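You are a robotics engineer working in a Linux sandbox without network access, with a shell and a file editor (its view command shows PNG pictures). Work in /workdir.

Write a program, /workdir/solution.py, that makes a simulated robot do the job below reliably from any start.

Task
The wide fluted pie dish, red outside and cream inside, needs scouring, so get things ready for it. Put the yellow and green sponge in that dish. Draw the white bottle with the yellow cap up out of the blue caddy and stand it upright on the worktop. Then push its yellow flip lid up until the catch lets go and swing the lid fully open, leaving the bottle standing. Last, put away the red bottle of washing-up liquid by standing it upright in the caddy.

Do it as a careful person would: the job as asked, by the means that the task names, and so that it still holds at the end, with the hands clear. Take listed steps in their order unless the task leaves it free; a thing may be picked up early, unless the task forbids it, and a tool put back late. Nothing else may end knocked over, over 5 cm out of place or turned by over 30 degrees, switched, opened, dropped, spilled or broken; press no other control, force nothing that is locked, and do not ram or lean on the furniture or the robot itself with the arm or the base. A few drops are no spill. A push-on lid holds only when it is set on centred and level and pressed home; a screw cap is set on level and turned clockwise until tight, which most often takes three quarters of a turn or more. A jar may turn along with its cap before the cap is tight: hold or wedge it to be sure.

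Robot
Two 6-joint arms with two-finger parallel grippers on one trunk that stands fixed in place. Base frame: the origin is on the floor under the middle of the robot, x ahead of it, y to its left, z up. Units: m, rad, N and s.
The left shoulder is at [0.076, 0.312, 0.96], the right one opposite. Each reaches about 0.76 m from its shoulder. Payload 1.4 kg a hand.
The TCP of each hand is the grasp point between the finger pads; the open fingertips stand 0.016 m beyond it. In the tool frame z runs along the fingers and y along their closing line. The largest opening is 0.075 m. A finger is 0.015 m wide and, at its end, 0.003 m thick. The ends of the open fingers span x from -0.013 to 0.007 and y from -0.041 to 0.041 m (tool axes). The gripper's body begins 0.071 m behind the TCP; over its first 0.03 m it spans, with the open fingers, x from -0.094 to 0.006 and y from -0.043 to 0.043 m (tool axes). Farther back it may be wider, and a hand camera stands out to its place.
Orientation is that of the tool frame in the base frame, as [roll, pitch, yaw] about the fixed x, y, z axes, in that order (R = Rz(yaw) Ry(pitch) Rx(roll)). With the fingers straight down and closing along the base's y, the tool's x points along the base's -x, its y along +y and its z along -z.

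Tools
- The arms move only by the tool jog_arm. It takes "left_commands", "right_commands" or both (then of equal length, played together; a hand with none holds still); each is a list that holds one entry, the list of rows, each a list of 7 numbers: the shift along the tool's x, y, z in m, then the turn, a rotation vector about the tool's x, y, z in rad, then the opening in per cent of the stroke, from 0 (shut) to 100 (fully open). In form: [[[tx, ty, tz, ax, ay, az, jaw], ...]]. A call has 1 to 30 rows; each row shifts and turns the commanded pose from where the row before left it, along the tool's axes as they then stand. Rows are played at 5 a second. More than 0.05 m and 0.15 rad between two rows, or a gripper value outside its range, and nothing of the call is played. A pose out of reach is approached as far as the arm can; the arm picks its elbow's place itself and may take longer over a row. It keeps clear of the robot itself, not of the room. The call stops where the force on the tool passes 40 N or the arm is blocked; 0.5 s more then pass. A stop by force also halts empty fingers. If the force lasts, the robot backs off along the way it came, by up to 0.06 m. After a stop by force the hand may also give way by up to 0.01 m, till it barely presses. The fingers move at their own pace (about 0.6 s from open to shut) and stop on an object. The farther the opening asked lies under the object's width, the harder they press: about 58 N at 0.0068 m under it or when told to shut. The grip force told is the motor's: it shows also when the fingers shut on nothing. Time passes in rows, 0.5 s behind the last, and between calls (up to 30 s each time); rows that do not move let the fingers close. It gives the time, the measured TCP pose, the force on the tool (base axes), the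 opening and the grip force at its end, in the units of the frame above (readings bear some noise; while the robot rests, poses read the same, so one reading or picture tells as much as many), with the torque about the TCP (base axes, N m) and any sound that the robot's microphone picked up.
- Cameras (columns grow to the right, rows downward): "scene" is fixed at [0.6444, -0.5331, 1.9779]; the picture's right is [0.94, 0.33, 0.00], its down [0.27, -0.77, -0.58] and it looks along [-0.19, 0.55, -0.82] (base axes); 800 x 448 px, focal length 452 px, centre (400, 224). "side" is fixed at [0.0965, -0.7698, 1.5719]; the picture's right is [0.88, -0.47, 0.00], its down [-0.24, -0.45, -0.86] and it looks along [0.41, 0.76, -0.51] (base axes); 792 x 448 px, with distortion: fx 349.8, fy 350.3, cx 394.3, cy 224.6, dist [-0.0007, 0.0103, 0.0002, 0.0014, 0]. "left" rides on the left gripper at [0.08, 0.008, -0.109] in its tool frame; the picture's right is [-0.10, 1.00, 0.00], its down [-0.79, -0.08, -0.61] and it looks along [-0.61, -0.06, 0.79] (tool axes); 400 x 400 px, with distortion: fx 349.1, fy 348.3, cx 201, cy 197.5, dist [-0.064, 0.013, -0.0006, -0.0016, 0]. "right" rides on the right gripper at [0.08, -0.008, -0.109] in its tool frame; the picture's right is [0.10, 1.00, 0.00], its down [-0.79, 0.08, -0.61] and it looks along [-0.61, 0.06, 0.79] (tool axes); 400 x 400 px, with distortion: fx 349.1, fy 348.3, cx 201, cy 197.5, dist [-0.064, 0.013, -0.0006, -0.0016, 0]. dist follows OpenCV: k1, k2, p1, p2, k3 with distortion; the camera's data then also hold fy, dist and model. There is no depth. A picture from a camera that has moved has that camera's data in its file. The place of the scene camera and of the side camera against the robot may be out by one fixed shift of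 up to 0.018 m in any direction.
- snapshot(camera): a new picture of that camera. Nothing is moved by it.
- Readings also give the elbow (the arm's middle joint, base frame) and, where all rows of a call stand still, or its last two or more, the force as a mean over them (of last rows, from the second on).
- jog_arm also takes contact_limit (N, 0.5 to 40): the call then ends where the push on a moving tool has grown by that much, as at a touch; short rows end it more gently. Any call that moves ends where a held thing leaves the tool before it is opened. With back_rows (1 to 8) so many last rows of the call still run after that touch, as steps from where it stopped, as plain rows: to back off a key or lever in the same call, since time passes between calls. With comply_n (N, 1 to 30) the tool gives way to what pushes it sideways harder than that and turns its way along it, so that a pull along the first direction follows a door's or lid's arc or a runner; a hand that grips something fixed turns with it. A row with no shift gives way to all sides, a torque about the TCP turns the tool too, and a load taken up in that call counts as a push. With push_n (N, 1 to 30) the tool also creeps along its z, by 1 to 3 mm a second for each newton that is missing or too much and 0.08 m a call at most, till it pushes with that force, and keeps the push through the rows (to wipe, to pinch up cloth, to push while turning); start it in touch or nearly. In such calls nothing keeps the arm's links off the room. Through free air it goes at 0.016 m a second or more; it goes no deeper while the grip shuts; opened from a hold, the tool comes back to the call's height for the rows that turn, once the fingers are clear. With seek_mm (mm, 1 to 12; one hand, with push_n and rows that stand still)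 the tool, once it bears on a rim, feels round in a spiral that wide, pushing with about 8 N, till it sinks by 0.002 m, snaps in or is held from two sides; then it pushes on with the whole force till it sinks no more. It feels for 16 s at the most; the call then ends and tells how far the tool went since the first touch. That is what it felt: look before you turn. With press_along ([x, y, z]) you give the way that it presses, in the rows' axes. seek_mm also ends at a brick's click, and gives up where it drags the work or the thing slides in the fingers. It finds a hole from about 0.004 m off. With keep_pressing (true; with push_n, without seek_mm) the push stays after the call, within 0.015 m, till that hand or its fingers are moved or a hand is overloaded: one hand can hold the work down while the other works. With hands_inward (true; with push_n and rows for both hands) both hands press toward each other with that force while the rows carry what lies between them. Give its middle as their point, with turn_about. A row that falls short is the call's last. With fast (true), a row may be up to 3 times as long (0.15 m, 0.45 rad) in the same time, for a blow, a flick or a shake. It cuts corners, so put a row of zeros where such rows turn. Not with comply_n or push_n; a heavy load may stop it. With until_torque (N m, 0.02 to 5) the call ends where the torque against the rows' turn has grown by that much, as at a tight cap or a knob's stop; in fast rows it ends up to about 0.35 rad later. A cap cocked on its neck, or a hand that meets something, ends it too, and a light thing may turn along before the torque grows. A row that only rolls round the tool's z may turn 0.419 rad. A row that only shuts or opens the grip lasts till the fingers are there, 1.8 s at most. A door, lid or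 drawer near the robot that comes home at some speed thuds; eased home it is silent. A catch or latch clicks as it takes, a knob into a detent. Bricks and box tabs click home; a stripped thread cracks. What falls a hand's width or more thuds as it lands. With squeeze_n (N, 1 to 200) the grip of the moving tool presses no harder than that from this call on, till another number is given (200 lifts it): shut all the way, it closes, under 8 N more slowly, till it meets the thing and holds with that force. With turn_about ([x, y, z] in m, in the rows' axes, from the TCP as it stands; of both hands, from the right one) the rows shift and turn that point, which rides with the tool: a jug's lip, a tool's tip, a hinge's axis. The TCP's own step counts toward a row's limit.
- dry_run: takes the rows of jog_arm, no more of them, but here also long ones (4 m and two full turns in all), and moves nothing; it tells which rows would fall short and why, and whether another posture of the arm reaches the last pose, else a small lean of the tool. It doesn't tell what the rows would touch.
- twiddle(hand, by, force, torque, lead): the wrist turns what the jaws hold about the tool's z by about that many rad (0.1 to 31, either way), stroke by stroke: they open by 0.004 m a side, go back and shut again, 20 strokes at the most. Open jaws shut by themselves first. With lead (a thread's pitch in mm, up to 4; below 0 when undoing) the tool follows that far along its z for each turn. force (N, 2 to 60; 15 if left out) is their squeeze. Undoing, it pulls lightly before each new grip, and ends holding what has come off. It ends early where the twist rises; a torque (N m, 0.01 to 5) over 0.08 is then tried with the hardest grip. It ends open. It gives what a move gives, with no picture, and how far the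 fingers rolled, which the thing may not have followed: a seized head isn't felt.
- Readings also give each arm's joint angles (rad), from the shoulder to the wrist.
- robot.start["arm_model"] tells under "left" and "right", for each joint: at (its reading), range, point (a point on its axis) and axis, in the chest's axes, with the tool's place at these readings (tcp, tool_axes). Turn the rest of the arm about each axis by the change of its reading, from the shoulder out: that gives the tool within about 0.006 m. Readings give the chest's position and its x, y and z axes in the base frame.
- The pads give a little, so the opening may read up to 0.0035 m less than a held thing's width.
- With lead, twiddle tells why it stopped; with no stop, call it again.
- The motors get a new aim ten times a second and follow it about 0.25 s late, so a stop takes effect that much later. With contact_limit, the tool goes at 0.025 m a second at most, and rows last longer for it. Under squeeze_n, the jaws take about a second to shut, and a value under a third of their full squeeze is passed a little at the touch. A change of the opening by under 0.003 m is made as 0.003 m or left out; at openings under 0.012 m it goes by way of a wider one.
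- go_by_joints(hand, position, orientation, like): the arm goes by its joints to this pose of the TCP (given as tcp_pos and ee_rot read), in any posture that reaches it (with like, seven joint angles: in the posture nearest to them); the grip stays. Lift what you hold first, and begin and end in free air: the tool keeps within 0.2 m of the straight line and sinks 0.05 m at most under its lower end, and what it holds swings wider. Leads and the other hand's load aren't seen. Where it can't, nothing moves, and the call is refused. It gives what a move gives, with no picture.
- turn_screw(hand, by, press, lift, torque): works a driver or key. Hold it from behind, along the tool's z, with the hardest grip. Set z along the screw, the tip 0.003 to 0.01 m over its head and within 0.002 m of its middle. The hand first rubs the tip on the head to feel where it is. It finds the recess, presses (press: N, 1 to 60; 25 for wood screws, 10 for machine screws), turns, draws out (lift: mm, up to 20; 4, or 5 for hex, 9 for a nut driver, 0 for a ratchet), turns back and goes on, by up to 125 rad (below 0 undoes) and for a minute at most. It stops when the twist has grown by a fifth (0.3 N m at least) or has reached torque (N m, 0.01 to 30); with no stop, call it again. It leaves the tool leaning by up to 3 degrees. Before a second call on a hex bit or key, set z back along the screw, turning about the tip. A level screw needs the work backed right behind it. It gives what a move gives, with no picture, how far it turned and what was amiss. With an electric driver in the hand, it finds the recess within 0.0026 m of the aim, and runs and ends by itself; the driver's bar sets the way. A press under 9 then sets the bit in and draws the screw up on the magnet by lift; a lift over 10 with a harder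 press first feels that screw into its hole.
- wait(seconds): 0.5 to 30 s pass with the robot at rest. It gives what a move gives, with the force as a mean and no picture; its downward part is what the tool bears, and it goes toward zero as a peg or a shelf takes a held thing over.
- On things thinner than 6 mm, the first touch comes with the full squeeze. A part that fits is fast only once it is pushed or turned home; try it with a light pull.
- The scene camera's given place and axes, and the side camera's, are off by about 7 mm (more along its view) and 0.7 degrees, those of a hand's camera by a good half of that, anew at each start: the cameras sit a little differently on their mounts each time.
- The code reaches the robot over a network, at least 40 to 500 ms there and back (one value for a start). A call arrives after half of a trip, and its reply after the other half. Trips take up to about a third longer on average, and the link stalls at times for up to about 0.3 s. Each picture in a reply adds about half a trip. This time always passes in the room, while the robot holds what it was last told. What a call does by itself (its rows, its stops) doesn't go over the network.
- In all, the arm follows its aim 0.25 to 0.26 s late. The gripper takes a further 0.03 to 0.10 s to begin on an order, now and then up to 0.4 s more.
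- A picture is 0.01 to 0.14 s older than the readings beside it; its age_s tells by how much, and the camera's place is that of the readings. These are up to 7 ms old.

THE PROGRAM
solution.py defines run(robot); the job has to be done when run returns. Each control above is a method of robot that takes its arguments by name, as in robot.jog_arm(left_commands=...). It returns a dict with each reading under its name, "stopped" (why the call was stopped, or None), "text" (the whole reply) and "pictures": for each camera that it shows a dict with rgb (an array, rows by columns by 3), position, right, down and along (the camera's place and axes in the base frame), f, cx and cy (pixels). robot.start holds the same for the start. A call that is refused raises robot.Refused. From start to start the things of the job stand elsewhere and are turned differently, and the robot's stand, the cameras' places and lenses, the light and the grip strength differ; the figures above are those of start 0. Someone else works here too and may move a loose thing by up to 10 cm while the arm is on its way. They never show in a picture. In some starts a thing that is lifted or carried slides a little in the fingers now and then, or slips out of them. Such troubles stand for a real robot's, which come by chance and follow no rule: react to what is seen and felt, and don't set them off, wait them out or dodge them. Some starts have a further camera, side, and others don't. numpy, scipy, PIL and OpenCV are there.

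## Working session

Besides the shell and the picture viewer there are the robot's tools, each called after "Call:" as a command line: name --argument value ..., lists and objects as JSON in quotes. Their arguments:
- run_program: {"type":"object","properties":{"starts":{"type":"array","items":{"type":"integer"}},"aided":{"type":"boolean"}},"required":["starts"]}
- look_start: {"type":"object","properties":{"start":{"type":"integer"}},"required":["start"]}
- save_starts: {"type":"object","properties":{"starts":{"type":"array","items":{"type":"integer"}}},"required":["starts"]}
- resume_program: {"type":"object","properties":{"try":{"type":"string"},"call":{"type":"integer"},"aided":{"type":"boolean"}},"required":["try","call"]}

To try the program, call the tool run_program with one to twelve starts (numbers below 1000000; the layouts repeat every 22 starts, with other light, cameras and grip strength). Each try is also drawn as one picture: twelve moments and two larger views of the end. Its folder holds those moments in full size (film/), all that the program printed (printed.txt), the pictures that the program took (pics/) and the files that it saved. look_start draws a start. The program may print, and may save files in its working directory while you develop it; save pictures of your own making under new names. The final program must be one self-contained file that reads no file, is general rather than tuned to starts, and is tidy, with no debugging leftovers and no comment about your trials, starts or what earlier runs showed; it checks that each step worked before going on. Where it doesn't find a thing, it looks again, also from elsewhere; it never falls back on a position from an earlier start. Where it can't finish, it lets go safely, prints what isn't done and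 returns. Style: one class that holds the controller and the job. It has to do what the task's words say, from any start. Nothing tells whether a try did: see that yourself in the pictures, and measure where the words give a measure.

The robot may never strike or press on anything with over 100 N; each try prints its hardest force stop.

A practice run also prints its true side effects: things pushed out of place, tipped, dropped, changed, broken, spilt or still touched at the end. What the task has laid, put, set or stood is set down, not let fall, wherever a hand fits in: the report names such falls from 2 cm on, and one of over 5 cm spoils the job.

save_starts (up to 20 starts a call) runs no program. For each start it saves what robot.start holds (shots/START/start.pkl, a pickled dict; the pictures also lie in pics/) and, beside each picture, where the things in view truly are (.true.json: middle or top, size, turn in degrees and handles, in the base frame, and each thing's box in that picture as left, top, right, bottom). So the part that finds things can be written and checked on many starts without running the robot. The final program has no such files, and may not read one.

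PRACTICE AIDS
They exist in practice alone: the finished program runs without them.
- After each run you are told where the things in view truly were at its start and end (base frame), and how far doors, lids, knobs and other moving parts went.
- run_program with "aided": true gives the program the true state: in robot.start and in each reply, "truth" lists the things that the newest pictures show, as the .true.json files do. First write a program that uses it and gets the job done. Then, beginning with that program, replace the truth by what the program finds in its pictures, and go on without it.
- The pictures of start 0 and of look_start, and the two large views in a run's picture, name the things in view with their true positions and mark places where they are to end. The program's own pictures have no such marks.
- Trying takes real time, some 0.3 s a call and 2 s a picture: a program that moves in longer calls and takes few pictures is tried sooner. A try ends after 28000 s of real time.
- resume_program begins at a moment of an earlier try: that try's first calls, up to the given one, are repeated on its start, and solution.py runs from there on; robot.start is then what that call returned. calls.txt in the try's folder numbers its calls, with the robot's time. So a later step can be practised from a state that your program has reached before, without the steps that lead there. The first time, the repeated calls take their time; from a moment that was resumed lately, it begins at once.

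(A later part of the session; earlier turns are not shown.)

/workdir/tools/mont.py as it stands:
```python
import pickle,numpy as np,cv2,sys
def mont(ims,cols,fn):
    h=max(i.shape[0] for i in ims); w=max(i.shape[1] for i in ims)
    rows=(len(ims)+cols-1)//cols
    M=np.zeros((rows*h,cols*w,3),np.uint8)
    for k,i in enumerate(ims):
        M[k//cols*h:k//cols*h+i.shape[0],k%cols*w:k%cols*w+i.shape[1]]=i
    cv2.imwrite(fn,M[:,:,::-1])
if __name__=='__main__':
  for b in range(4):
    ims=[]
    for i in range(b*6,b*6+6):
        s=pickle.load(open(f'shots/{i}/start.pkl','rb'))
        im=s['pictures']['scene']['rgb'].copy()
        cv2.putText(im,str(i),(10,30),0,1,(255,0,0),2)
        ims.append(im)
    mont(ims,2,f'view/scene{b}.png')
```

View /workdir/view/side0.png

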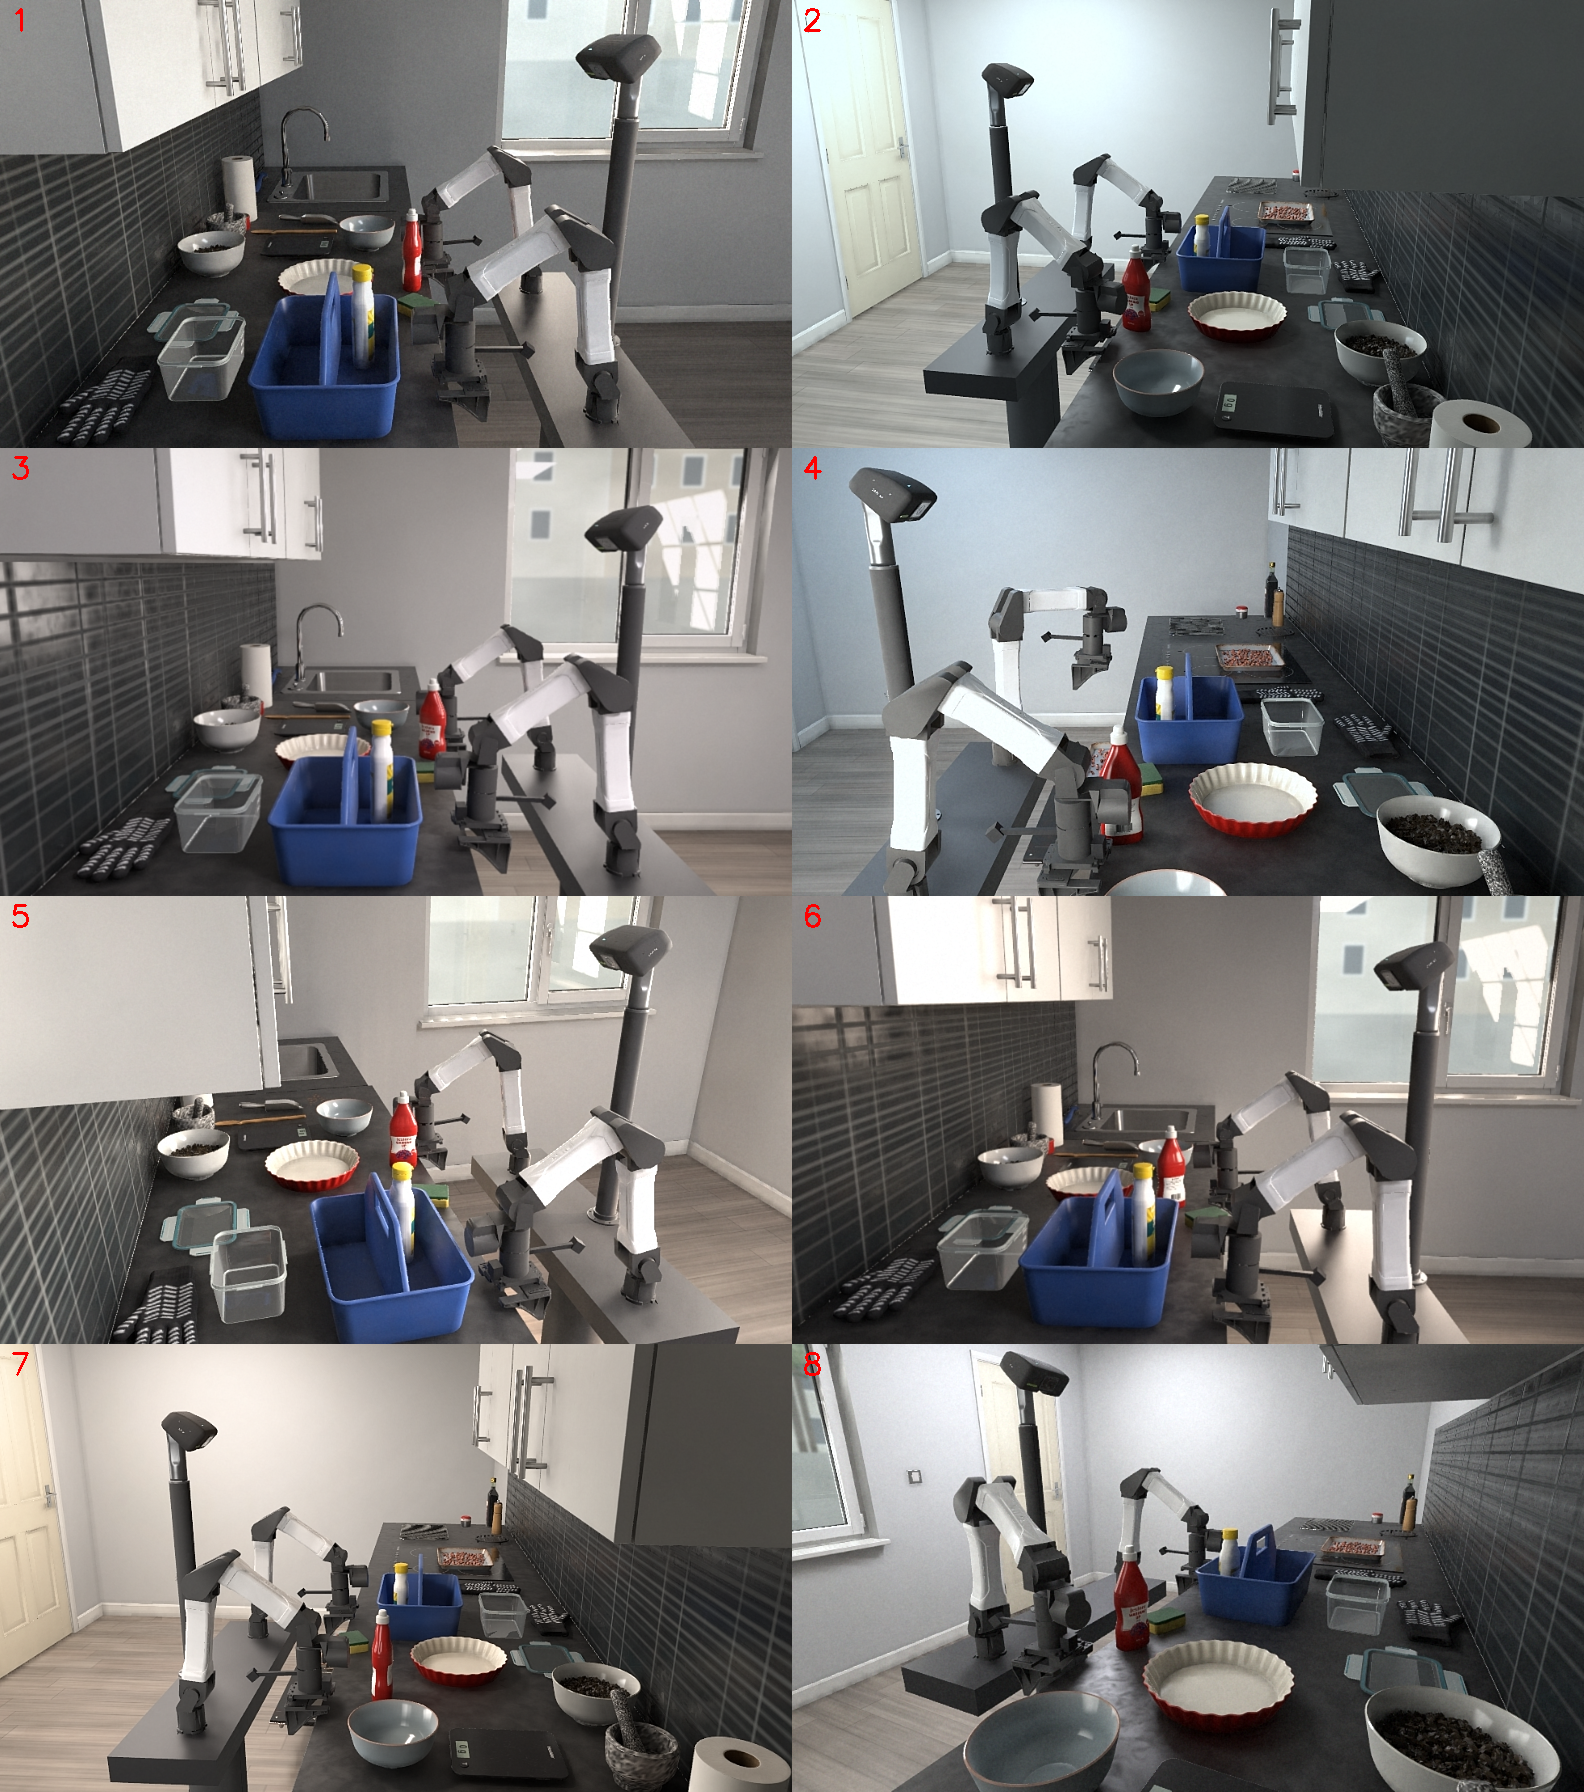

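View /workdir/view/caps.png

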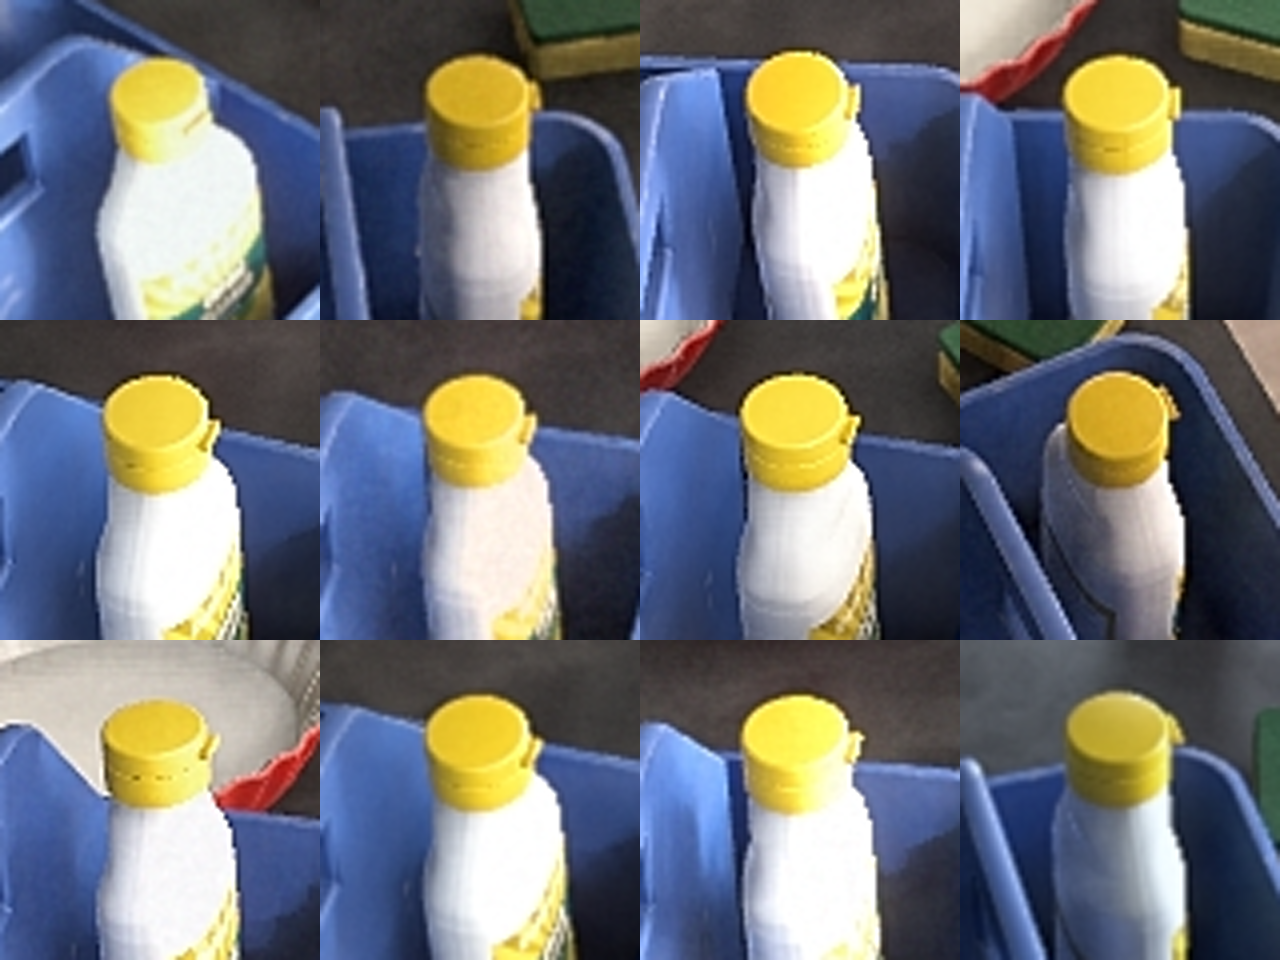

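```bash
cd /workdir; cat > tools/kin.py <<'E'
import numpy as np,pickle
from scipy.spatial.transform import Rotation as Rot
def rotv(v): return Rot.from_rotvec(v).as_matrix()
class Arm:
    def __init__(s,start,side):
        m=start['arm_model'][side]; s.use=[0,1,3,4,5,6]
        c=np.array(start['chest position']); 
        s.at=np.array(m['at'])[s.use]; s.rng=np.array(m['range'])[s.use]
        s.pt=np.array(m['point'])[s.use]+c; s.ax=np.array(m['axis'])[s.use]; s.ax/=np.linalg.norm(s.ax,axis=1)[:,None]
        s.p0=np.array(m['tcp'])+c; s.R0=Rot.from_matrix(np.array(m['tool_axes']).T).as_matrix()
    def fk(s,q,full=False):
        R=np.eye(3);t=np.zeros(3);P=[];A=[]
        for i in range(6):
            P.append(R@s.pt[i]+t);A.append(R@s.ax[i])
            Ri=rotv(s.ax[i]*(q[i]-s.at[i])); t=t+R@(s.pt[i]-Ri@s.pt[i]); R=R@Ri
        p=R@s.p0+t; Rt=R@s.R0
        return (p,Rt,np.array(P),np.array(A)) if full else (p,Rt)
    def ik(s,p,R,q=None,it=60,margin=0.03):
        q=(s.at if q is None else q).copy()
        for k in range(it):
            pp,RR,P,A=s.fk(q,True)
            e=np.r_[p-pp,0.2*Rot.from_matrix(R@RR.T).as_rotvec()]
            if np.linalg.norm(e)<1e-4: break
            J=np.r_[np.cross(A,pp-P).T,0.2*A.T]
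            dq=J.T@np.linalg.solve(J@J.T+1e-4*np.eye(6),e)
            dq*=min(1,0.4/np.abs(dq).max())
            q=np.clip(q+dq,s.rng[:,0]+margin,s.rng[:,1]-margin)
        return q,np.linalg.norm(e)
def tool(yaw,pitch,roll=0):
    "yaw: heading of z; pitch: below horizontal; roll about z"
    y,p=np.radians(yaw),np.radians(pitch)
    z=np.array([np.cos(y)*np.cos(p),np.sin(y)*np.cos(p),-np.sin(p)])
    yy=np.array([-np.sin(y),np.cos(y),0]); x=np.cross(yy,z)
    return np.c_[x,yy,z]@rotv([0,0,np.radians(roll)])
E
cat > tools/reach.py <<'E'
import sys; sys.path.insert(0,'tools')
from kin import *
np.set_printoptions(precision=3,suppress=True,linewidth=200)
s=pickle.load(open('shots/0/start.pkl','rb'))
L,R=Arm(s,'left'),Arm(s,'right')
print(R.fk(np.array([0,0,np.pi/2,0,np.pi/2,0]),True))
def tab(A,name,p,yaws,pitches,roll=0):
    print(name,p,'roll',roll)
    for pt in pitches:
        row=[]
        for y in yaws:
            best=9
            for q0 in ([0,0.3,1.5,0,1.57,0],[0,0.6,1.0,0.5,1.57,0]):
                q,e=A.ik(np.array(p),tool(y,pt,roll),np.array(q0,float)); best=min(best,e)
                if best<1e-3: break
            row.append('%4d'%y if best<1e-3 else '   .')
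        print('  pitch %3d'%pt,''.join(row))
Y=range(-90,91,15); Pt=[-15,0,15,30,45,60,75]
tab(L,'L white',[0.54,0.08,1.11],Y,Pt)
tab(L,'L white up',[0.54,0.08,1.26],Y,Pt)
tab(L,'L white15 up',[0.488,-0.05,1.26],Y,Pt)
tab(L,'L place',[0.45,-0.1,1.11],Y,Pt)
tab(L,'L place15',[0.45,-0.25,1.11],Y,Pt)
tab(R,'R caddy',[0.54,0.2,1.27],Y,Pt)
tab(R,'R caddy20',[0.475,0.25,1.27],Y,Pt)
tab(R,'R red',[0.4,-0.29,1.11],Y,Pt)
tab(R,'R flip',[0.45,-0.1,1.12],Y,Pt)
tab(R,'R flip',[0.45,-0.1,1.12],Y,Pt,90)
tab(R,'R flip',[0.45,-0.1,1.12],Y,Pt,-90)
E
python3 tools/reach.py
```

```text
(array([ 0.565, -0.3  ,  1.24 ]), array([[ 0., -0.,  1.],
       [ 0.,  1.,  0.],
       [-1.,  0.,  0.]]), array([[ 0.06 , -0.3  ,  0.919],
       [ 0.08 , -0.3  ,  0.96 ],
       [ 0.08 , -0.3  ,  1.224],
       [ 0.325, -0.3  ,  1.284],
       [ 0.399, -0.3  ,  1.324],
       [ 0.434, -0.3  ,  1.284]]), array([[ 0.,  0.,  1.],
       [-0.,  1.,  0.],
       [-0.,  1., -0.],
       [-0.,  1., -0.],
       [ 0.,  0., -1.],
       [ 1.,  0.,  0.]]))
L white [0.54, 0.08, 1.11] roll 0
  pitch -15    . -75 -60 -45 -30 -15   0  15  30   .   .   .   .
  pitch   0  -90 -75 -60 -45 -30 -15   0  15  30   .   .   .   .
  pitch  15    . -75 -60 -45 -30 -15   0  15  30   .   .   .   .
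  pitch  30    . -75 -60 -45 -30 -15   0  15   .   .   .   .   .
  pitch  45    .   .   . -45 -30 -15   .   .   .   .   .   .   .
  pitch  60    .   .   .   .   .   .   .   .   .   .   .   .   .
  pitch  75    .   .   .   .   .   .   .   .   .   .   .   .   .
L white up [0.54, 0.08, 1.26] roll 0
  pitch -15  -90 -75 -60 -45 -30 -15   0  15  30   .   .   .   .
  pitch   0  -90 -75 -60 -45 -30 -15   0  15  30   .   .   .   .
  pitch  15    .   .   . -45 -30 -15   0   .   .   .   .   .   .
  pitch  30    .   .   .   .   .   .   .   .   .   .   .   .   .
  pitch  45    .   .   .   .   .   .   .   .   .   .   .   .   .
  pitch  60    .   .   .   .   .   .   .   .   .   .   .   .   .
  pitch  75    .   .   .   .   .   .   .   .   .   .   .   .   .
L white15 up [0.488, -0.05, 1.26] roll 0
  pitch -15  -90 -75 -60 -45 -30 -15   0  15   .   .   .   .   .
  pitch   0  -90 -75 -60 -45 -30 -15   0  15   .   .   .   .   .
  pitch  15    .   .   . -45 -30   .   .   .   .   .   .   .   .
  pitch  30    .   .   .   .   .   .   .   .   .   .   .   .   .
  pitch  45    .   .   .   .   .   .   .   .   .   .   .   .   .
  pitch  60    .   .   .   .   .   .   .   .   .   .   .   .   .
  pitch  75    .   .   .   .   .   .   .   .   .   .   .   .   .
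L place [0.45, -0.1, 1.11] roll 0
  pitch -15  -90 -75 -60 -45 -30 -15   0   .   .   .   .   .   .
  pitch   0  -90 -75 -60 -45 -30 -15   0  15   .   .   .   .   .
  pitch  15  -90 -75 -60 -45 -30 -15   0   .   .   .   .   .   .
  pitch  30    . -75 -60 -45 -30 -15   .   .   .   .   .   .   .
  pitch  45    .   .   .   .   .   .   .   .   .   .   .   .   .
  pitch  60    .   .   .   .   .   .   .   .   .   .   .   .   .
  pitch  75    .   .   .   .   .   .   .   .   .   .   .   .   .
L place15 [0.45, -0.25, 1.11] roll 0
  pitch -15  -90 -75 -60 -45 -30 -15   .   .   .   .   .   .   .
  pitch   0  -90 -75 -60 -45 -30 -15   .   .   .   .   .   .   .
  pitch  15    . -75 -60 -45   .   .   .   .   .   .   .   .   .
  pitch  30    .   .   .   .   .   .   .   .   .   .   .   .   .
  pitch  45    .   .   .   .   .   .   .   .   .   .   .   .   .
  pitch  60    .   .   .   .   .   .   .   .   .   .   .   .   .
  pitch  75    .   .   .   .   .   .   .   .   .   .   .   .   .
R caddy [0.54, 0.2, 1.27] roll 0
  pitch -15    .   .   .   .   .   .   .   .   .   .   .   .   .
  pitch   0    .   .   .   .   .   .   .   .   .   .   .   .   .
  pitch  15    .   .   .   .   .   .   .   .   .   .   .   .   .
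  pitch  30    .   .   .   .   .   .   .   .   .   .   .   .   .
  pitch  45    .   .   .   .   .   .   .   .   .   .   .   .   .
  pitch  60    .   .   .   .   .   .   .   .   .   .   .   .   .
  pitch  75    .   .   .   .   .   .   .   .   .   .   .   .   .
R caddy20 [0.475, 0.25, 1.27] roll 0
  pitch -15    .   .   .   .   .   .   .   .   .  45  60   .   .
  pitch   0    .   .   .   .   .   .   .   .   .   .   .   .   .
  pitch  15    .   .   .   .   .   .   .   .   .   .   .   .   .
  pitch  30    .   .   .   .   .   .   .   .   .   .   .   .   .
  pitch  45    .   .   .   .   .   .   .   .   .   .   .   .   .
  pitch  60    .   .   .   .   .   .   .   .   .   .   .   .   .
  pitch  75    .   .   .   .   .   .   .   .   .   .   .   .   .
R red [0.4, -0.29, 1.11] roll 0
  pitch -15    .   .   .   . -30 -15   0  15  30   .   .   .   .
  pitch   0    .   .   . -45 -30 -15   0  15  30  45   .   .   .
  pitch  15    .   . -60 -45 -30 -15   0  15  30  45  60   .   .
  pitch  30    .   . -60 -45 -30 -15   0  15  30  45  60   .   .
  pitch  45    .   .   . -45 -30 -15   0  15  30  45  60   .   .
  pitch  60    .   .   .   . -30 -15   0  15  30  45   .   .   .
  pitch  75    .   .   .   .   .   .   .   .   .   .   .   .   .
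R flip [0.45, -0.1, 1.12] roll 0
  pitch -15    .   .   .   .   . -15   0  15  30  45  60  75   .
  pitch   0    .   .   .   . -30 -15   0  15  30  45  60  75  90
  pitch  15    .   .   .   . -30 -15   0  15  30  45  60  75  90
  pitch  30    .   .   .   . -30 -15   0  15  30  45  60  75   .
  pitch  45    .   .   .   .   . -15   0  15  30  45  60  75   .
  pitch  60    .   .   .   .   .   .   .   .   .   .   .   .   .
  pitch  75    .   .   .   .   .   .   .   .   .   .   .   .   .
R flip [0.45, -0.1, 1.12] roll 90
  pitch -15    .   .   .   .   . -15   0  15  30  45  60   .   .
  pitch   0    .   .   .   . -30 -15   0  15  30  45  60  75  90
  pitch  15    .   .   .   .   . -15   0  15  30  45  60  75  90
  pitch  30    .   .   .   .   .   .   0  15  30  45  60  75   .
  pitch  45    .   .   .   .   .   .   0  15  30  45  60  75   .
  pitch  60    .   .   .   .   .   .   0  15  30  45   .   .   .
  pitch  75    .   .   .   .   .   .   .   .   .   .   .   .   .
R flip [0.45, -0.1, 1.12] roll -90
  pitch -15    .   .   .   .   .   .   0  15  30  45  60   .   .
  pitch   0    .   .   .   . -30 -15   0  15  30  45  60  75  90
  pitch  15    .   .   .   . -30 -15   0  15  30  45  60   .   .
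  pitch  30    .   .   .   . -30 -15   0  15  30  45  60   .   .
  pitch  45    .   .   .   .   . -15   0  15  30  45   .   .   .
  pitch  60    .   .   .   .   .   .   .  15  30  45   .   .   .
  pitch  75    .   .   .   .   .   .   .   .   .   .   .   .   .
```

```bash
cd /workdir; cat > devlib.py <<'E'
import numpy as np,pickle,time
from scipy.spatial.transform import Rotation as Rot
np.set_printoptions(precision=4,suppress=True,linewidth=200)
def rotv(v): return Rot.from_rotvec(v).as_matrix()
def logR(R): return Rot.from_matrix(R).as_rotvec()
def tool(yaw,pitch,roll=0):
    y,p=np.radians(yaw),np.radians(pitch)
    z=np.array([np.cos(y)*np.cos(p),np.sin(y)*np.cos(p),-np.sin(p)])
    yy=np.array([-np.sin(y),np.cos(y),0]); x=np.cross(yy,z)
    return np.c_[x,yy,z]@rotv([0,0,np.radians(roll)])
class Dev:
    def __init__(s,robot):
        s.r=robot; s.last=robot.start; s.log=[]; s.cmd={}; s.jaw={}
        s.truth={}; s.note(robot.start,'start')
        for h in ('left','right'):
            s.cmd[h]=s.pose(h); s.jaw[h]=min(100,s.last[h+'_finger_gap']/0.075*100)
    def note(s,rep,tag):
        if 'left_tcp_pos' in rep or 'right_tcp_pos' in rep: s.last={**s.last,**rep}
        s.log.append((tag,rep,dict(s.cmd)))
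        t=rep.get('truth')
        if t:
            for x in (t['things'] if isinstance(t,dict) else t): s.truth[x['name']]=x
        return rep
    def pose(s,h): return np.array(s.last[h+'_tcp_pos']),Rot.from_euler('xyz',s.last[h+'_ee_rot']).as_matrix()
    def show(s,h,tag=''):
        p,R=s.pose(h);c=s.cmd[h]
        print(f"[{len(s.log)-1}] {tag} t={s.last['time']} {h} p={p} err_mm={np.round((p-c[0])*1e3,1)} deg={np.round(np.degrees(logR(R@c[1].T)),1)} F={s.last[h+'_ft_force']} M={s.last[h+'_moment']} gap={s.last[h+'_finger_gap']} g={s.last[h+'_grasp_force']} stop={s.last.get('stopped')}")
    def move(s,h,p=None,R=None,jaw=None,step=0.03,ang=0.12,hold=0,tag='',**kw):
        p0,R0=s.cmd[h]; p=p0 if p is None else np.array(p,float); R=R0 if R is None else R
        if jaw is not None: s.jaw[h]=jaw
        w=logR(R0.T@R); n=max(1,int(np.ceil(max(np.linalg.norm(p-p0)/step,np.linalg.norm(w)/ang))))
        rows=[];Rk=R0
        for k in range(n):
            rows.append([*(Rk.T@(p-p0)/n),*(w/n),s.jaw[h]]); Rk=Rk@rotv(w/n)
        rows+=[[0]*6+[s.jaw[h]]]*hold
        s.cmd[h]=(p,R)
        for i in range(0,len(rows),30):
            rep=s.note(s.r.jog_arm(**{h+'_commands':[[[float(v) for v in r] for r in rows[i:i+30]]]},**kw),tag)
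            if rep['stopped']: break
        s.show(h,tag); return rep
    def snap(s,cam,tag=''): return s.note(s.r.snapshot(camera=cam),tag or 'snap '+cam)
    def save(s,fn='log.pkl'): pickle.dump(s.log,open(fn,'wb'))
E
cat > solution.py <<'E'
import sys,os
print(os.getcwd(),os.listdir('.'))
sys.path.insert(0,'/workdir')
from devlib import *
def run(robot):
    d=Dev(robot)
    print(list(d.truth), dir(robot))
    try:
        for h in ('right','left'):
            p,R=d.cmd[h]
            rep=d.move(h,tag='still'); print(rep['text']); print(list(rep.keys()), list(rep.get('pictures',{})))
            d.move(h,tag='still')
            d.move(h,[0.25,p[1],1.10],tag='up')
            d.move(h,tag='still')
            d.move(h,tag='still')
        rep=d.snap('right'); print(rep['text'],list(rep.keys()))
        d.move('right',[0.30,-0.22,1.15],tool(25,75),tag='look'); d.snap('right')
        d.move('left',[0.30,0.24,1.17],tool(-20,60),tag='look'); d.snap('left'); d.snap('scene'); d.snap('side')
        d.move('left',[0.40,0.19,1.15],tool(-25,45),tag='look'); d.snap('left')
        d.move('left',[0.40,0.19,1.13],tool(-25,20),tag='look'); d.snap('left'); d.snap('scene'); d.snap('side')
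        d.move('right',[0.36,-0.27,1.15],tool(10,45),tag='look'); d.snap('right')
        d.move('right',[0.36,-0.27,1.12],tool(10,20),tag='look'); d.snap('right'); d.snap('side')
    finally:
        d.save()
E
```

```text
(no output)
```

Call:
run_program --starts '[0]' --aided true

```text
start 0: the program ran to its end; ended at 21 s after 28 calls; force stops 0; side effects: none; picture: runs/003_start0/film.png
truly, at the start (base frame, m): sponge middle [0.463, -0.034, 0.939]; pie dish middle [0.662, -0.099, 0.945], turned -92.0 degrees; cream cleaner middle [0.502, 0.15, 1.03], turned -90.0 degrees; main worktop top [0.74, -0.16, 0.923], turned -90.0 degrees; cream cleaner flip lid middle [0.502, 0.15, 1.137], turned to -0.0 degrees (shut 0.0, open 150.0); washing-up liquid middle [0.459, -0.249, 1.035], turned -48.0 degrees; carry caddy middle [0.561, 0.24, 1.028], turned -90.0 degrees; grey-blue bowl middle [0.511, -0.55, 0.965], turned -90.0 degrees; kitchen scale tare button middle [0.65, -0.595, 0.942], slid to -0.0 (shut 0.0, open 0.002)
truly, at the end (base frame, m): sponge middle [0.463, -0.034, 0.939]; pie dish middle [0.662, -0.099, 0.945], turned -92.0 degrees; cream cleaner middle [0.502, 0.15, 1.03], turned -90.0 degrees; main worktop top [0.74, -0.16, 0.923], turned -90.0 degrees; cream cleaner flip lid middle [0.502, 0.15, 1.137], turned to -0.0 degrees (shut 0.0, open 150.0); washing-up liquid middle [0.459, -0.249, 1.035], turned -48.0 degrees; carry caddy middle [0.561, 0.24, 1.028], turned -90.0 degrees; grey-blue bowl middle [0.511, -0.55, 0.965], turned -90.0 degrees; kitchen scale tare button middle [0.65, -0.595, 0.942], slid to -0.0 (shut 0.0, open 0.002)
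truly, parts that move: cream cleaner flip lid turns from 0 (shut) to 150 (open) degrees: -0 at the start, -0 to -0 on the way, -0 at the end; kitchen scale tare button slides from 0 (shut) to 2 (open) mm: -0 at the start, -0 to -0 on the way, -0 at the end
orce: [-0.09, 1.15, -2.07]
right_moment: [-0.01, -0.02, -0.05]
right_finger_gap: 0.0751
right_grasp_force: 0.0
right_joint angles: [-0.295, -0.03, 0.0, 1.648, 1.531, 1.58, -0.302]
right_elbow: [0.072, -0.3031, 1.2241]
left joints allow a turn about the tool's z of: [1.047, -2.443]
chest position: [-0.0, 0.0, 0.9601]
chest axes: [[1.0, 0.0, 0.0], [0.0, 1.0, 0.0], [0.0, 0.0, 1.0]]
['stopped', 'text', 'time', 'left_tcp_pos', 'left_ee_rot', 'left_ft_force', 'left_mean force', 'left_moment', 'left_finger_gap', 'left_grasp_force', 'left_joint angles', 'left_elbow', 'right_tcp_pos', 'right_ee_rot', 'right_ft_force', 'right_mean force', 'right_moment', 'right_finger_gap', 'right_grasp_force', 'right_joint angles', 'right_elbow', "left joints allow a turn about the tool's z of", 'chest position', 'chest axes', 'truth', 'pictures'] []
[7] still t=6.7 left p=[0.2366 0.4623 1.0344] err_mm=[ 0.1 -0.1  0. ] deg=[0. 0. 0.] F=[0.4, 0.7, -0.5] M=[0.02, 0.0, -0.01] gap=0.0751 g=0.1 stop=None
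[8] up t=7.5 left p=[0.2366 0.4623 1.0344] err_mm=[-13.4  -0.1 -65.6] deg=[0. 0. 0.] F=[-0.2, -0.2, 0.1] M=[-0.01, -0.01, -0.01] gap=0.0751 g=0.0 stop=None
[9] still t=8.3 left p=[0.2366 0.4623 1.0344] err_mm=[-13.4  -0.1 -65.6] deg=[0. 0. 0.] F=[-0.1, -0.1, -0.3] M=[0.0, -0.06, -0.01] gap=0.0751 g=0.2 stop=None
[10] still t=9.1 left p=[0.2366 0.4623 1.0344] err_mm=[-13.4  -0.1 -65.6] deg=[0. 0. 0.] F=[0.2, 0.5, 0.1] M=[-0.02, 0.02, 0.0] gap=0.0751 g=0.1 stop=None
taken ['stopped', 'text', 'taken', 'truth', 'pictures']
[12] look t=11.0 right p=[ 0.3087 -0.2222  1.0843] err_mm=[  8.7  -2.2 -65.7] deg=[0.1 0.3 0.1] F=[-4.4, -2.8, -4.1] M=[0.04, -0.02, 0.06] gap=0.0751 g=0.0 stop=None
[14] look t=13.8 left p=[0.2863 0.2396 1.1024] err_mm=[-13.7  -0.4 -67.6] deg=[ 0.   0.9 -0.2] F=[2.5, 0.4, 1.4] M=[0.02, 0.08, -0.09] gap=0.0751 g=0.1 stop=None
[18] look t=15.8 left p=[0.3878 0.1922 1.0895] err_mm=[-12.2   2.2 -60.5] deg=[-0.1 -0.4  0.6] F=[0.8, -0.5, 3.3] M=[0.04, 0.12, 0.07] gap=0.0751 g=0.1 stop=None
[20] look t=17.3 left p=[0.388  0.1887 1.0667] err_mm=[-12.   -1.3 -63.3] deg=[ 0.4 -0.2 -0.2] F=[2.1, 0.5, 2.7] M=[-0.01, 0.07, -0.02] gap=0.0751 g=0.0 stop=None
[24] look t=19.4 right p=[ 0.3722 -0.2704  1.0851] err_mm=[ 12.2  -0.4 -64.9] deg=[-0.5  0.2  0.1] F=[2.6, 1.4, 4.1] M=[-0.15, 0.05, 0.01] gap=0.0751 g=0.0 stop=None
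[26] look t=21.0 right p=[ 0.3731 -0.2704  1.0569] err_mm=[ 13.1  -0.4 -63.1] deg=[-0.6  0.1  0. ] F=[1.1, 2.5, 1.4] M=[-0.05, 0.08, -0.06] gap=0.0751 g=0.0 stop=None
```

```bash
cd /workdir; ls -R runs/003_start0 | head -60; head -c 3500 runs/003_start0/printed.txt; cat runs/003_start0/calls.txt | cut -c1-200 | head -12; ls
```

```text
runs/003_start0:
calls.txt
film
film.png
log.pkl
pics
printed.txt
solution.py

runs/003_start0/film:
00_0s.png
01_0s.png
02_5s.png
03_5s.png
04_11s.png
05_11s.png
06_14s.png
07_14s.png
08_18s.png
09_18s.png
10_21s.png
11_21s.png

runs/003_start0/pics:
000_left.json
000_left.png
000_right.json
000_right.png
000_scene.json
000_scene.png
000_side.json
000_side.png
012_right.json
012_right.png
015_right.json
015_right.png
017_left.json
017_left.png
018_scene.json
018_scene.png
019_side.json
019_side.png
021_left.json
021_left.png
023_left.json
023_left.png
024_scene.json
024_scene.png
025_side.json
025_side.png
027_right.json
027_right.png
029_right.json
029_right.png
030_side.json
030_side.png
/workdir/runs/003_start0 ['.link', 'solution.py', 'printed.txt', 'pics']
['sponge', 'pie dish', 'cream cleaner', 'main worktop', 'cream cleaner flip lid', 'washing-up liquid', 'carry caddy', 'grey-blue bowl', 'kitchen scale tare button'] ['Refused', '__class__', '__delattr__', '__dict__', '__dir__', '__doc__', '__eq__', '__firstlineno__', '__format__', '__ge__', '__getattr__', '__getattribute__', '__getstate__', '__gt__', '__hash__', '__init__', '__init_subclass__', '__le__', '__lt__', '__module__', '__ne__', '__new__', '__reduce__', '__reduce_ex__', '__repr__', '__setattr__', '__sizeof__', '__static_attributes__', '__str__', '__subclasshook__', '__weakref__', '_answer', '_n', 'start']
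[1] still t=0.8 right p=[ 0.2926 -0.378   0.8844] err_mm=[0.  0.1 0. ] deg=[0. 0. 0.] F=[2.2, 0.0, -0.4] M=[-0.01, -0.01, 0.01] gap=0.0751 g=0.1 stop=None
time: 0.8
left_tcp_pos: [0.2366, 0.4623, 1.0344]
left_ee_rot: [3.135, -0.004, -3.136]
left_ft_force: [-0.6, -0.1, 0.1]
left_mean force: [-0.24, 0.23, 0.17]
left_moment: [-0.01, -0.02, -0.01]
left_finger_gap: 0.0751
left_grasp_force: 0.1
left_joint angles: [-0.63, 0.024, 0.0, 1.585, 1.531, 1.578, -0.627]
left_elbow: [0.0809, 0.316, 1.2241]
right_tcp_pos: [0.2926, -0.378, 0.8844]
right_ee_rot: [-3.133, 0.002, -3.131]
right_ft_force: [2.2, 0.0, -0.4]
right_mean force: [0.62, 0.27, -0.02]
right_moment: [-0.01, -0.01, 0.01]
right_finger_gap: 0.0751
right_grasp_force: 0.1
right_joint angles: [-0.269, 0.127, 0.0, 2.079, 0.932, 1.58, -0.279]
right_elbow: [0.1121, -0.314, 1.2222]
right joints allow a turn about the tool's z of: [2.443, -1.745]
chest position: [-0.0, 0.0, 0.9601]
chest axes: [[1.0, 0.0, 0.0], [0.0, 1.0, 0.0], [0.0, 0.0, 1.0]]
['stopped', 'text', 'time', 'left_tcp_pos', 'left_ee_rot', 'left_ft_force', 'left_mean force', 'left_moment', 'left_finger_gap', 'left_grasp_force', 'left_joint angles', 'left_elbow', 'right_tcp_pos', 'right_ee_rot', 'right_ft_force', 'right_mean force', 'right_moment', 'right_finger_gap', 'right_grasp_force', 'right_joint angles', 'right_elbow', "right joints allow a turn about the tool's z of", 'chest position', 'chest axes', 'truth', 'pictures'] []
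[2] still t=1.6 right p=[ 0.2926 -0.378   0.8844] err_mm=[0.  0.1 0. ] deg=[0. 0. 0.] F=[-0.4, -0.2, -0.2] M=[-0.02, 0.0, 0.0] gap=0.0751 g=0.1 stop=None
[3] up t=3.5 right p=[ 0.2627 -0.3765  1.0324] err_mm=[ 12.7   1.6 -67.6] deg=[ 0.2  0.6 -0.2] F=[-0.7, 1.0, -2.8] M=[-0.03, -0.01, -0.06] gap=0.0751 g=0.1 stop=None
[4] still t=4.3 right p=[ 0.2627 -0.3765  1.0325] err_mm=[ 12.7   1.6 -67.5] deg=[ 0.1  0.6 -0.2] F=[0.4, 0.9, -2.3] M=[0.01, -0.04, -0.03] gap=0.0751 g=0.0 stop=None
[5] still t=5.1 right p=[ 0.2628 -0.3765  1.0325] err_mm=[ 12.8   1.6 -67.5] deg=[ 0.1  0.6 -0.2] F=[-0.5, 1.8, -1.9] M=[0.0, -0.02, -0.06] gap=0.0751 g=0.1 stop=None
[6] still t=5.9 left p=[0.2366 0.4623 1.0344] err_mm=[ 0.1 -0.1  0. ] deg=[0. 0. 0.] F=[0.9, 0.2, 0.3] M=[-0.01, -0.01, 0.0] gap=0.0751 g=0.1 stop=None
time: 5.9
left_tcp_pos: [0.2366, 0.4623, 1.0344]
left_ee_rot: [3.135, -0.004, -3.136]
left_ft_force: [0.9, 0.2, 0.3]
left_mean force: [0.16, -0.04, 0.08]
left_moment: [-0.01, -0.01, 0.0]
left_finger_gap: 0.0751
left_grasp_force: 0.1
left_joint angles: [-0.63, 0.024, 0.0, 1.585, 1.531, 1.578, -0.627]
left_elbow: [0.0809, 0.316, 1.2241]
right_tcp_pos: [0.2628, -0.3766, 1.0325]
right_ee_rot: [-3.134, -0.009, -3.134]
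right_ft_force: [-0.8, 1.2, -2.9]
right_mean force: [-0.09, 1.15, -2.07]
right_moment: [-0.01, -0.02, -0.05]
right_finger_gap:1 0.8 s jog_arm
2 1.6 s jog_arm
3 3.5 s jog_arm
4 4.3 s jog_arm
5 5.1 s jog_arm
6 5.9 s jog_arm
7 6.7 s jog_arm
8 7.5 s jog_arm
9 8.3 s jog_arm
10 9.1 s jog_arm
11 9.2 s snapshot
12 11.0 s jog_arm
__pycache__
devlib.py
pics
runs
shots
solution.py
start0
tools
view
```

```bash
cd /workdir; python3 -c "
import pickle
L=pickle.load(open('runs/003_start0/log.pkl','rb'))
print(L[3][1]['text'][-900:]); print(L[3][1].keys()); print(L[12][1]['text'][-300:])
"; cat > tools/pics.py <<'E'
import sys,glob,cv2,numpy as np
sys.path.insert(0,'tools')
from mont import mont
run=sys.argv[1]; pat=sys.argv[2].split(','); cols=int(sys.argv[3]); sc=float(sys.argv[4]) if len(sys.argv)>4 else 1
lo,hi=(map(int,sys.argv[5].split('-')) if len(sys.argv)>5 else (1,9999))
fs=sorted(f for p in pat for f in glob.glob(f'runs/{run}*/pics/*_{p}.png'))
ims=[]
for f in fs:
    n=int(f.split('/')[-1].split('_')[0])
    if not lo<=n<=hi: continue
    im=cv2.resize(cv2.imread(f)[:,:,::-1],None,fx=sc,fy=sc,interpolation=cv2.INTER_CUBIC if sc>1 else cv2.INTER_AREA).copy()
    cv2.putText(im,f.split('/')[-1][:-4],(5,18),0,0.55,(255,0,255),2); ims.append(im)
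mont(ims,cols,'view/p.png'); print(len(ims))
E
python3 tools/pics.py 003 left,right 4
```

```text
pos: [0.2366, 0.4623, 1.0344]
left_ee_rot: [3.135, -0.004, -3.136]
left_ft_force: [-0.2, -0.7, 0.5]
left_moment: [-0.01, -0.01, 0.02]
left_finger_gap: 0.0751
left_grasp_force: 0.1
left_joint angles: [-0.63, 0.024, 0.0, 1.585, 1.531, 1.578, -0.627]
left_elbow: [0.0809, 0.316, 1.2241]
right_tcp_pos: [0.2627, -0.3765, 1.0324]
right_ee_rot: [-3.136, -0.009, -3.135]
right_ft_force: [-0.7, 1.0, -2.8]
right_moment: [-0.03, -0.01, -0.06]
right_finger_gap: 0.0751
right_grasp_force: 0.1
right_joint angles: [-0.295, -0.03, 0.0, 1.648, 1.531, 1.58, -0.302]
right_elbow: [0.0718, -0.3039, 1.2241]
right hand out of reach, approached as far as the arm can: row 6 (row 6: joint 4 at its end (1 is at the shoulder); short by 0.012 m and 0.0 rad)
right joints allow a turn about the tool's z of: [1.571, -0.873]
chest position: [-0.0, 0.0, 0.9601]
chest axes: [[1.0, 0.0, 0.0], [0.0, 1.0, 0.0], [0.0, 0.0, 1.0]]
dict_keys(['stopped', 'text', 'time', 'left_tcp_pos', 'left_ee_rot', 'left_ft_force', 'left_moment', 'left_finger_gap', 'left_grasp_force', 'left_joint angles', 'left_elbow', 'right_tcp_pos', 'right_ee_rot', 'right_ft_force', 'right_moment', 'right_finger_gap', 'right_grasp_force', 'right_joint angles', 'right_elbow', 'right hand out of reach, approached as far as the arm can', "right joints allow a turn about the tool's z of", 'chest position', 'chest axes', 'truth', 'pictures'])
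: 0.0751
right_grasp_force: 0.0
right_joint angles: [0.3, -0.031, 0.0, 1.417, 1.499, 1.532, -0.131]
right_elbow: [0.071, -0.2959, 1.224]
right joints allow a turn about the tool's z of: [2.269, -1.92]
chest position: [-0.0, 0.0, 0.9601]
chest axes: [[1.0, 0.0, 0.0], [0.0, 1.0, 0.0], [0.0, 0.0, 1.0]]
7
```

View /workdir/view/p.png

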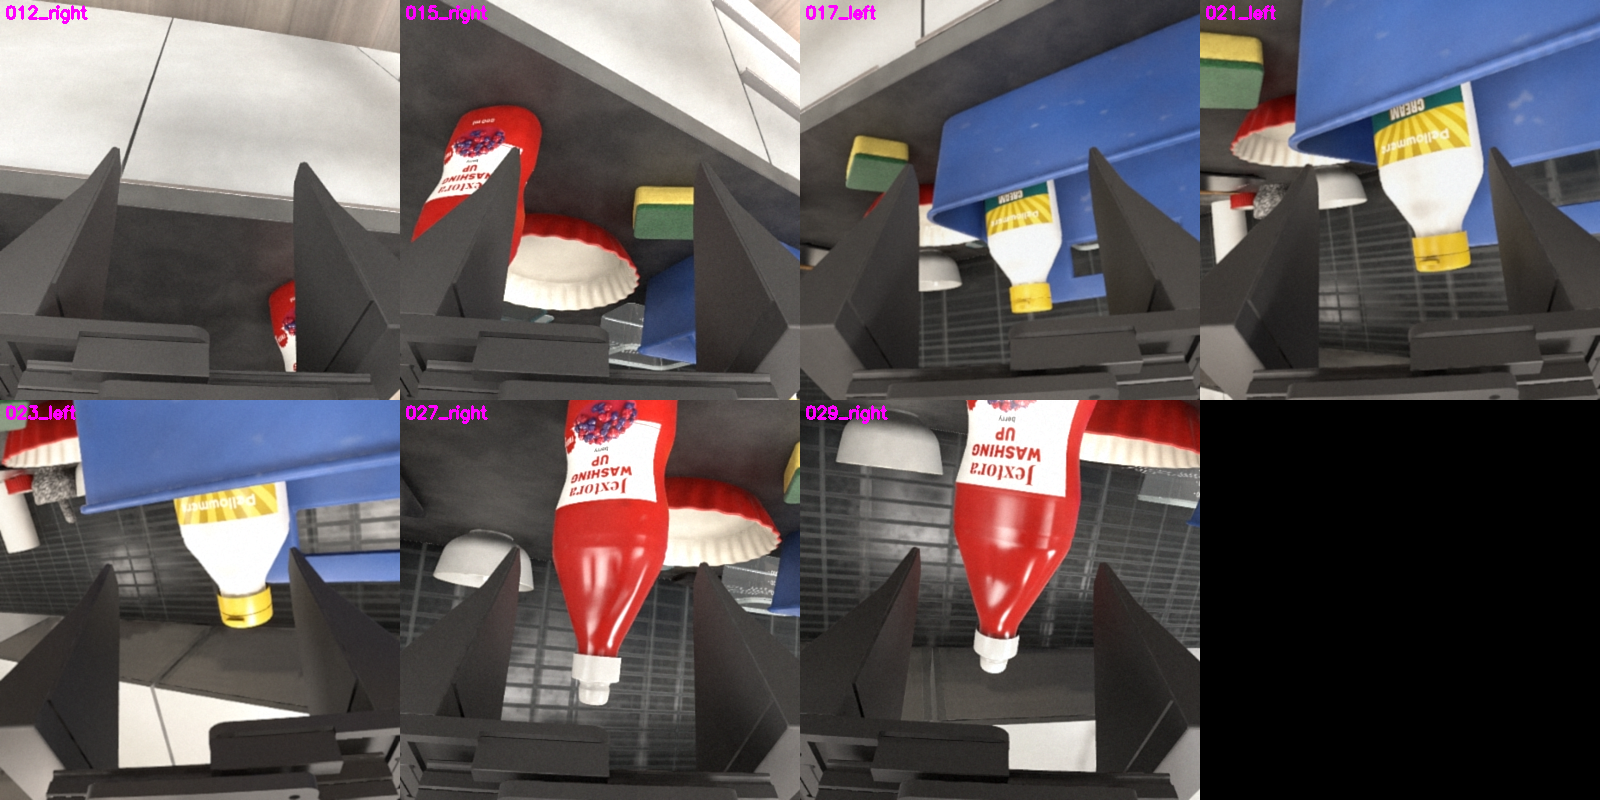

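```bash
cd /workdir; cat > tools/cam.py <<'E'
import numpy as np,cv2
def camK(p):
    K=np.array([[p['f'],0,p['cx']],[0,p.get('fy',p['f']),p['cy']],[0,0,1]]); d=np.array(p.get('dist',[0,0,0,0,0]),float)
    R=np.array([p['right'],p['down'],p['along']],float); u,s,v=np.linalg.svd(R); R=u@v
    return K,d,R,np.array(p['position'],float)
def proj(p,X):
    K,d,R,c=camK(p); Xc=(np.atleast_2d(X)-c)@R.T
    return cv2.projectPoints(Xc,np.zeros(3),np.zeros(3),K,d)[0][:,0]
def ray(p,uv):
    K,d,R,c=camK(p); n=cv2.undistortPoints(np.array(uv,float).reshape(-1,1,2),K,d)[:,0]
    return np.c_[n,np.ones(len(n))]@R
def plane(p,uv,z):
    r=ray(p,uv); c=np.array(p['position']); return c+r*((z-c[2])/r[:,2])[:,None]
E
cat > tools/t1.py <<'E'
import sys,pickle,json; sys.path.insert(0,'tools')
from cam import *; from mont import mont
np.set_printoptions(precision=4,suppress=True)
L=pickle.load(open('runs/003_start0/log.pkl','rb'))
ims=[]
for tag,rep,cmd in L[1:]:
    for c,p in rep['pictures'].items():
        if c not in('left','right'): continue
        im=p['rgb'].copy()
        pts=[[0.502,0.15,1.142],[0.48,0.15,1.134],[0.459,-0.249,1.148],[0.459,-0.249,0.923],[0.512, -0.056, 0.955], [0.464, 0.02, 0.955], [0.414, -0.012, 0.955], [0.462, -0.088, 0.955]]
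        pts+=[[0.662+0.126*np.cos(a),-0.099+0.126*np.sin(a),0.968] for a in np.arange(0,6.28,0.2)]
        for u in proj(p,np.array(pts)):
            if abs(u).max()<1000: cv2.circle(im,(int(u[0]),int(u[1])),2,(0,255,0),-1)
        ims.append(im); print(c,[ (x['name'],x.get('box')) for x in rep['truth']['things'] if 'box' in x] if isinstance(rep['truth'],dict) else [(x['name'],x.get('box')) for x in rep['truth'] if 'box' in x])
mont(ims[1:],3,'view/p.png')
# worktop edge & caddy rim
for i,uvs in [(6,[(443,200),(443,300)]),(12,[(432,200),(444,420)]),(3,[(440,150),(490,300)]),(18,[(338,230),(350,380)])]:
    s=pickle.load(open(f'shots/{i}/start.pkl','rb')); print(i,plane(s['pictures']['scene'],uvs,0.923))
E
python3 tools/t1.py
```

```text
right []
right []
left []
left []
left []
right []
right []
6 [[ 0.3609 -0.1204  0.923 ]
 [ 0.3591  0.1111  0.923 ]]
12 [[ 0.3718 -0.1521  0.923 ]
 [ 0.3791  0.3448  0.923 ]]
3 [[ 0.3601 -0.2869  0.923 ]
 [ 0.3602  0.1838  0.923 ]]
18 [[ 0.3544  0.2767  0.923 ]
 [ 0.3611 -0.1904  0.923 ]]
```

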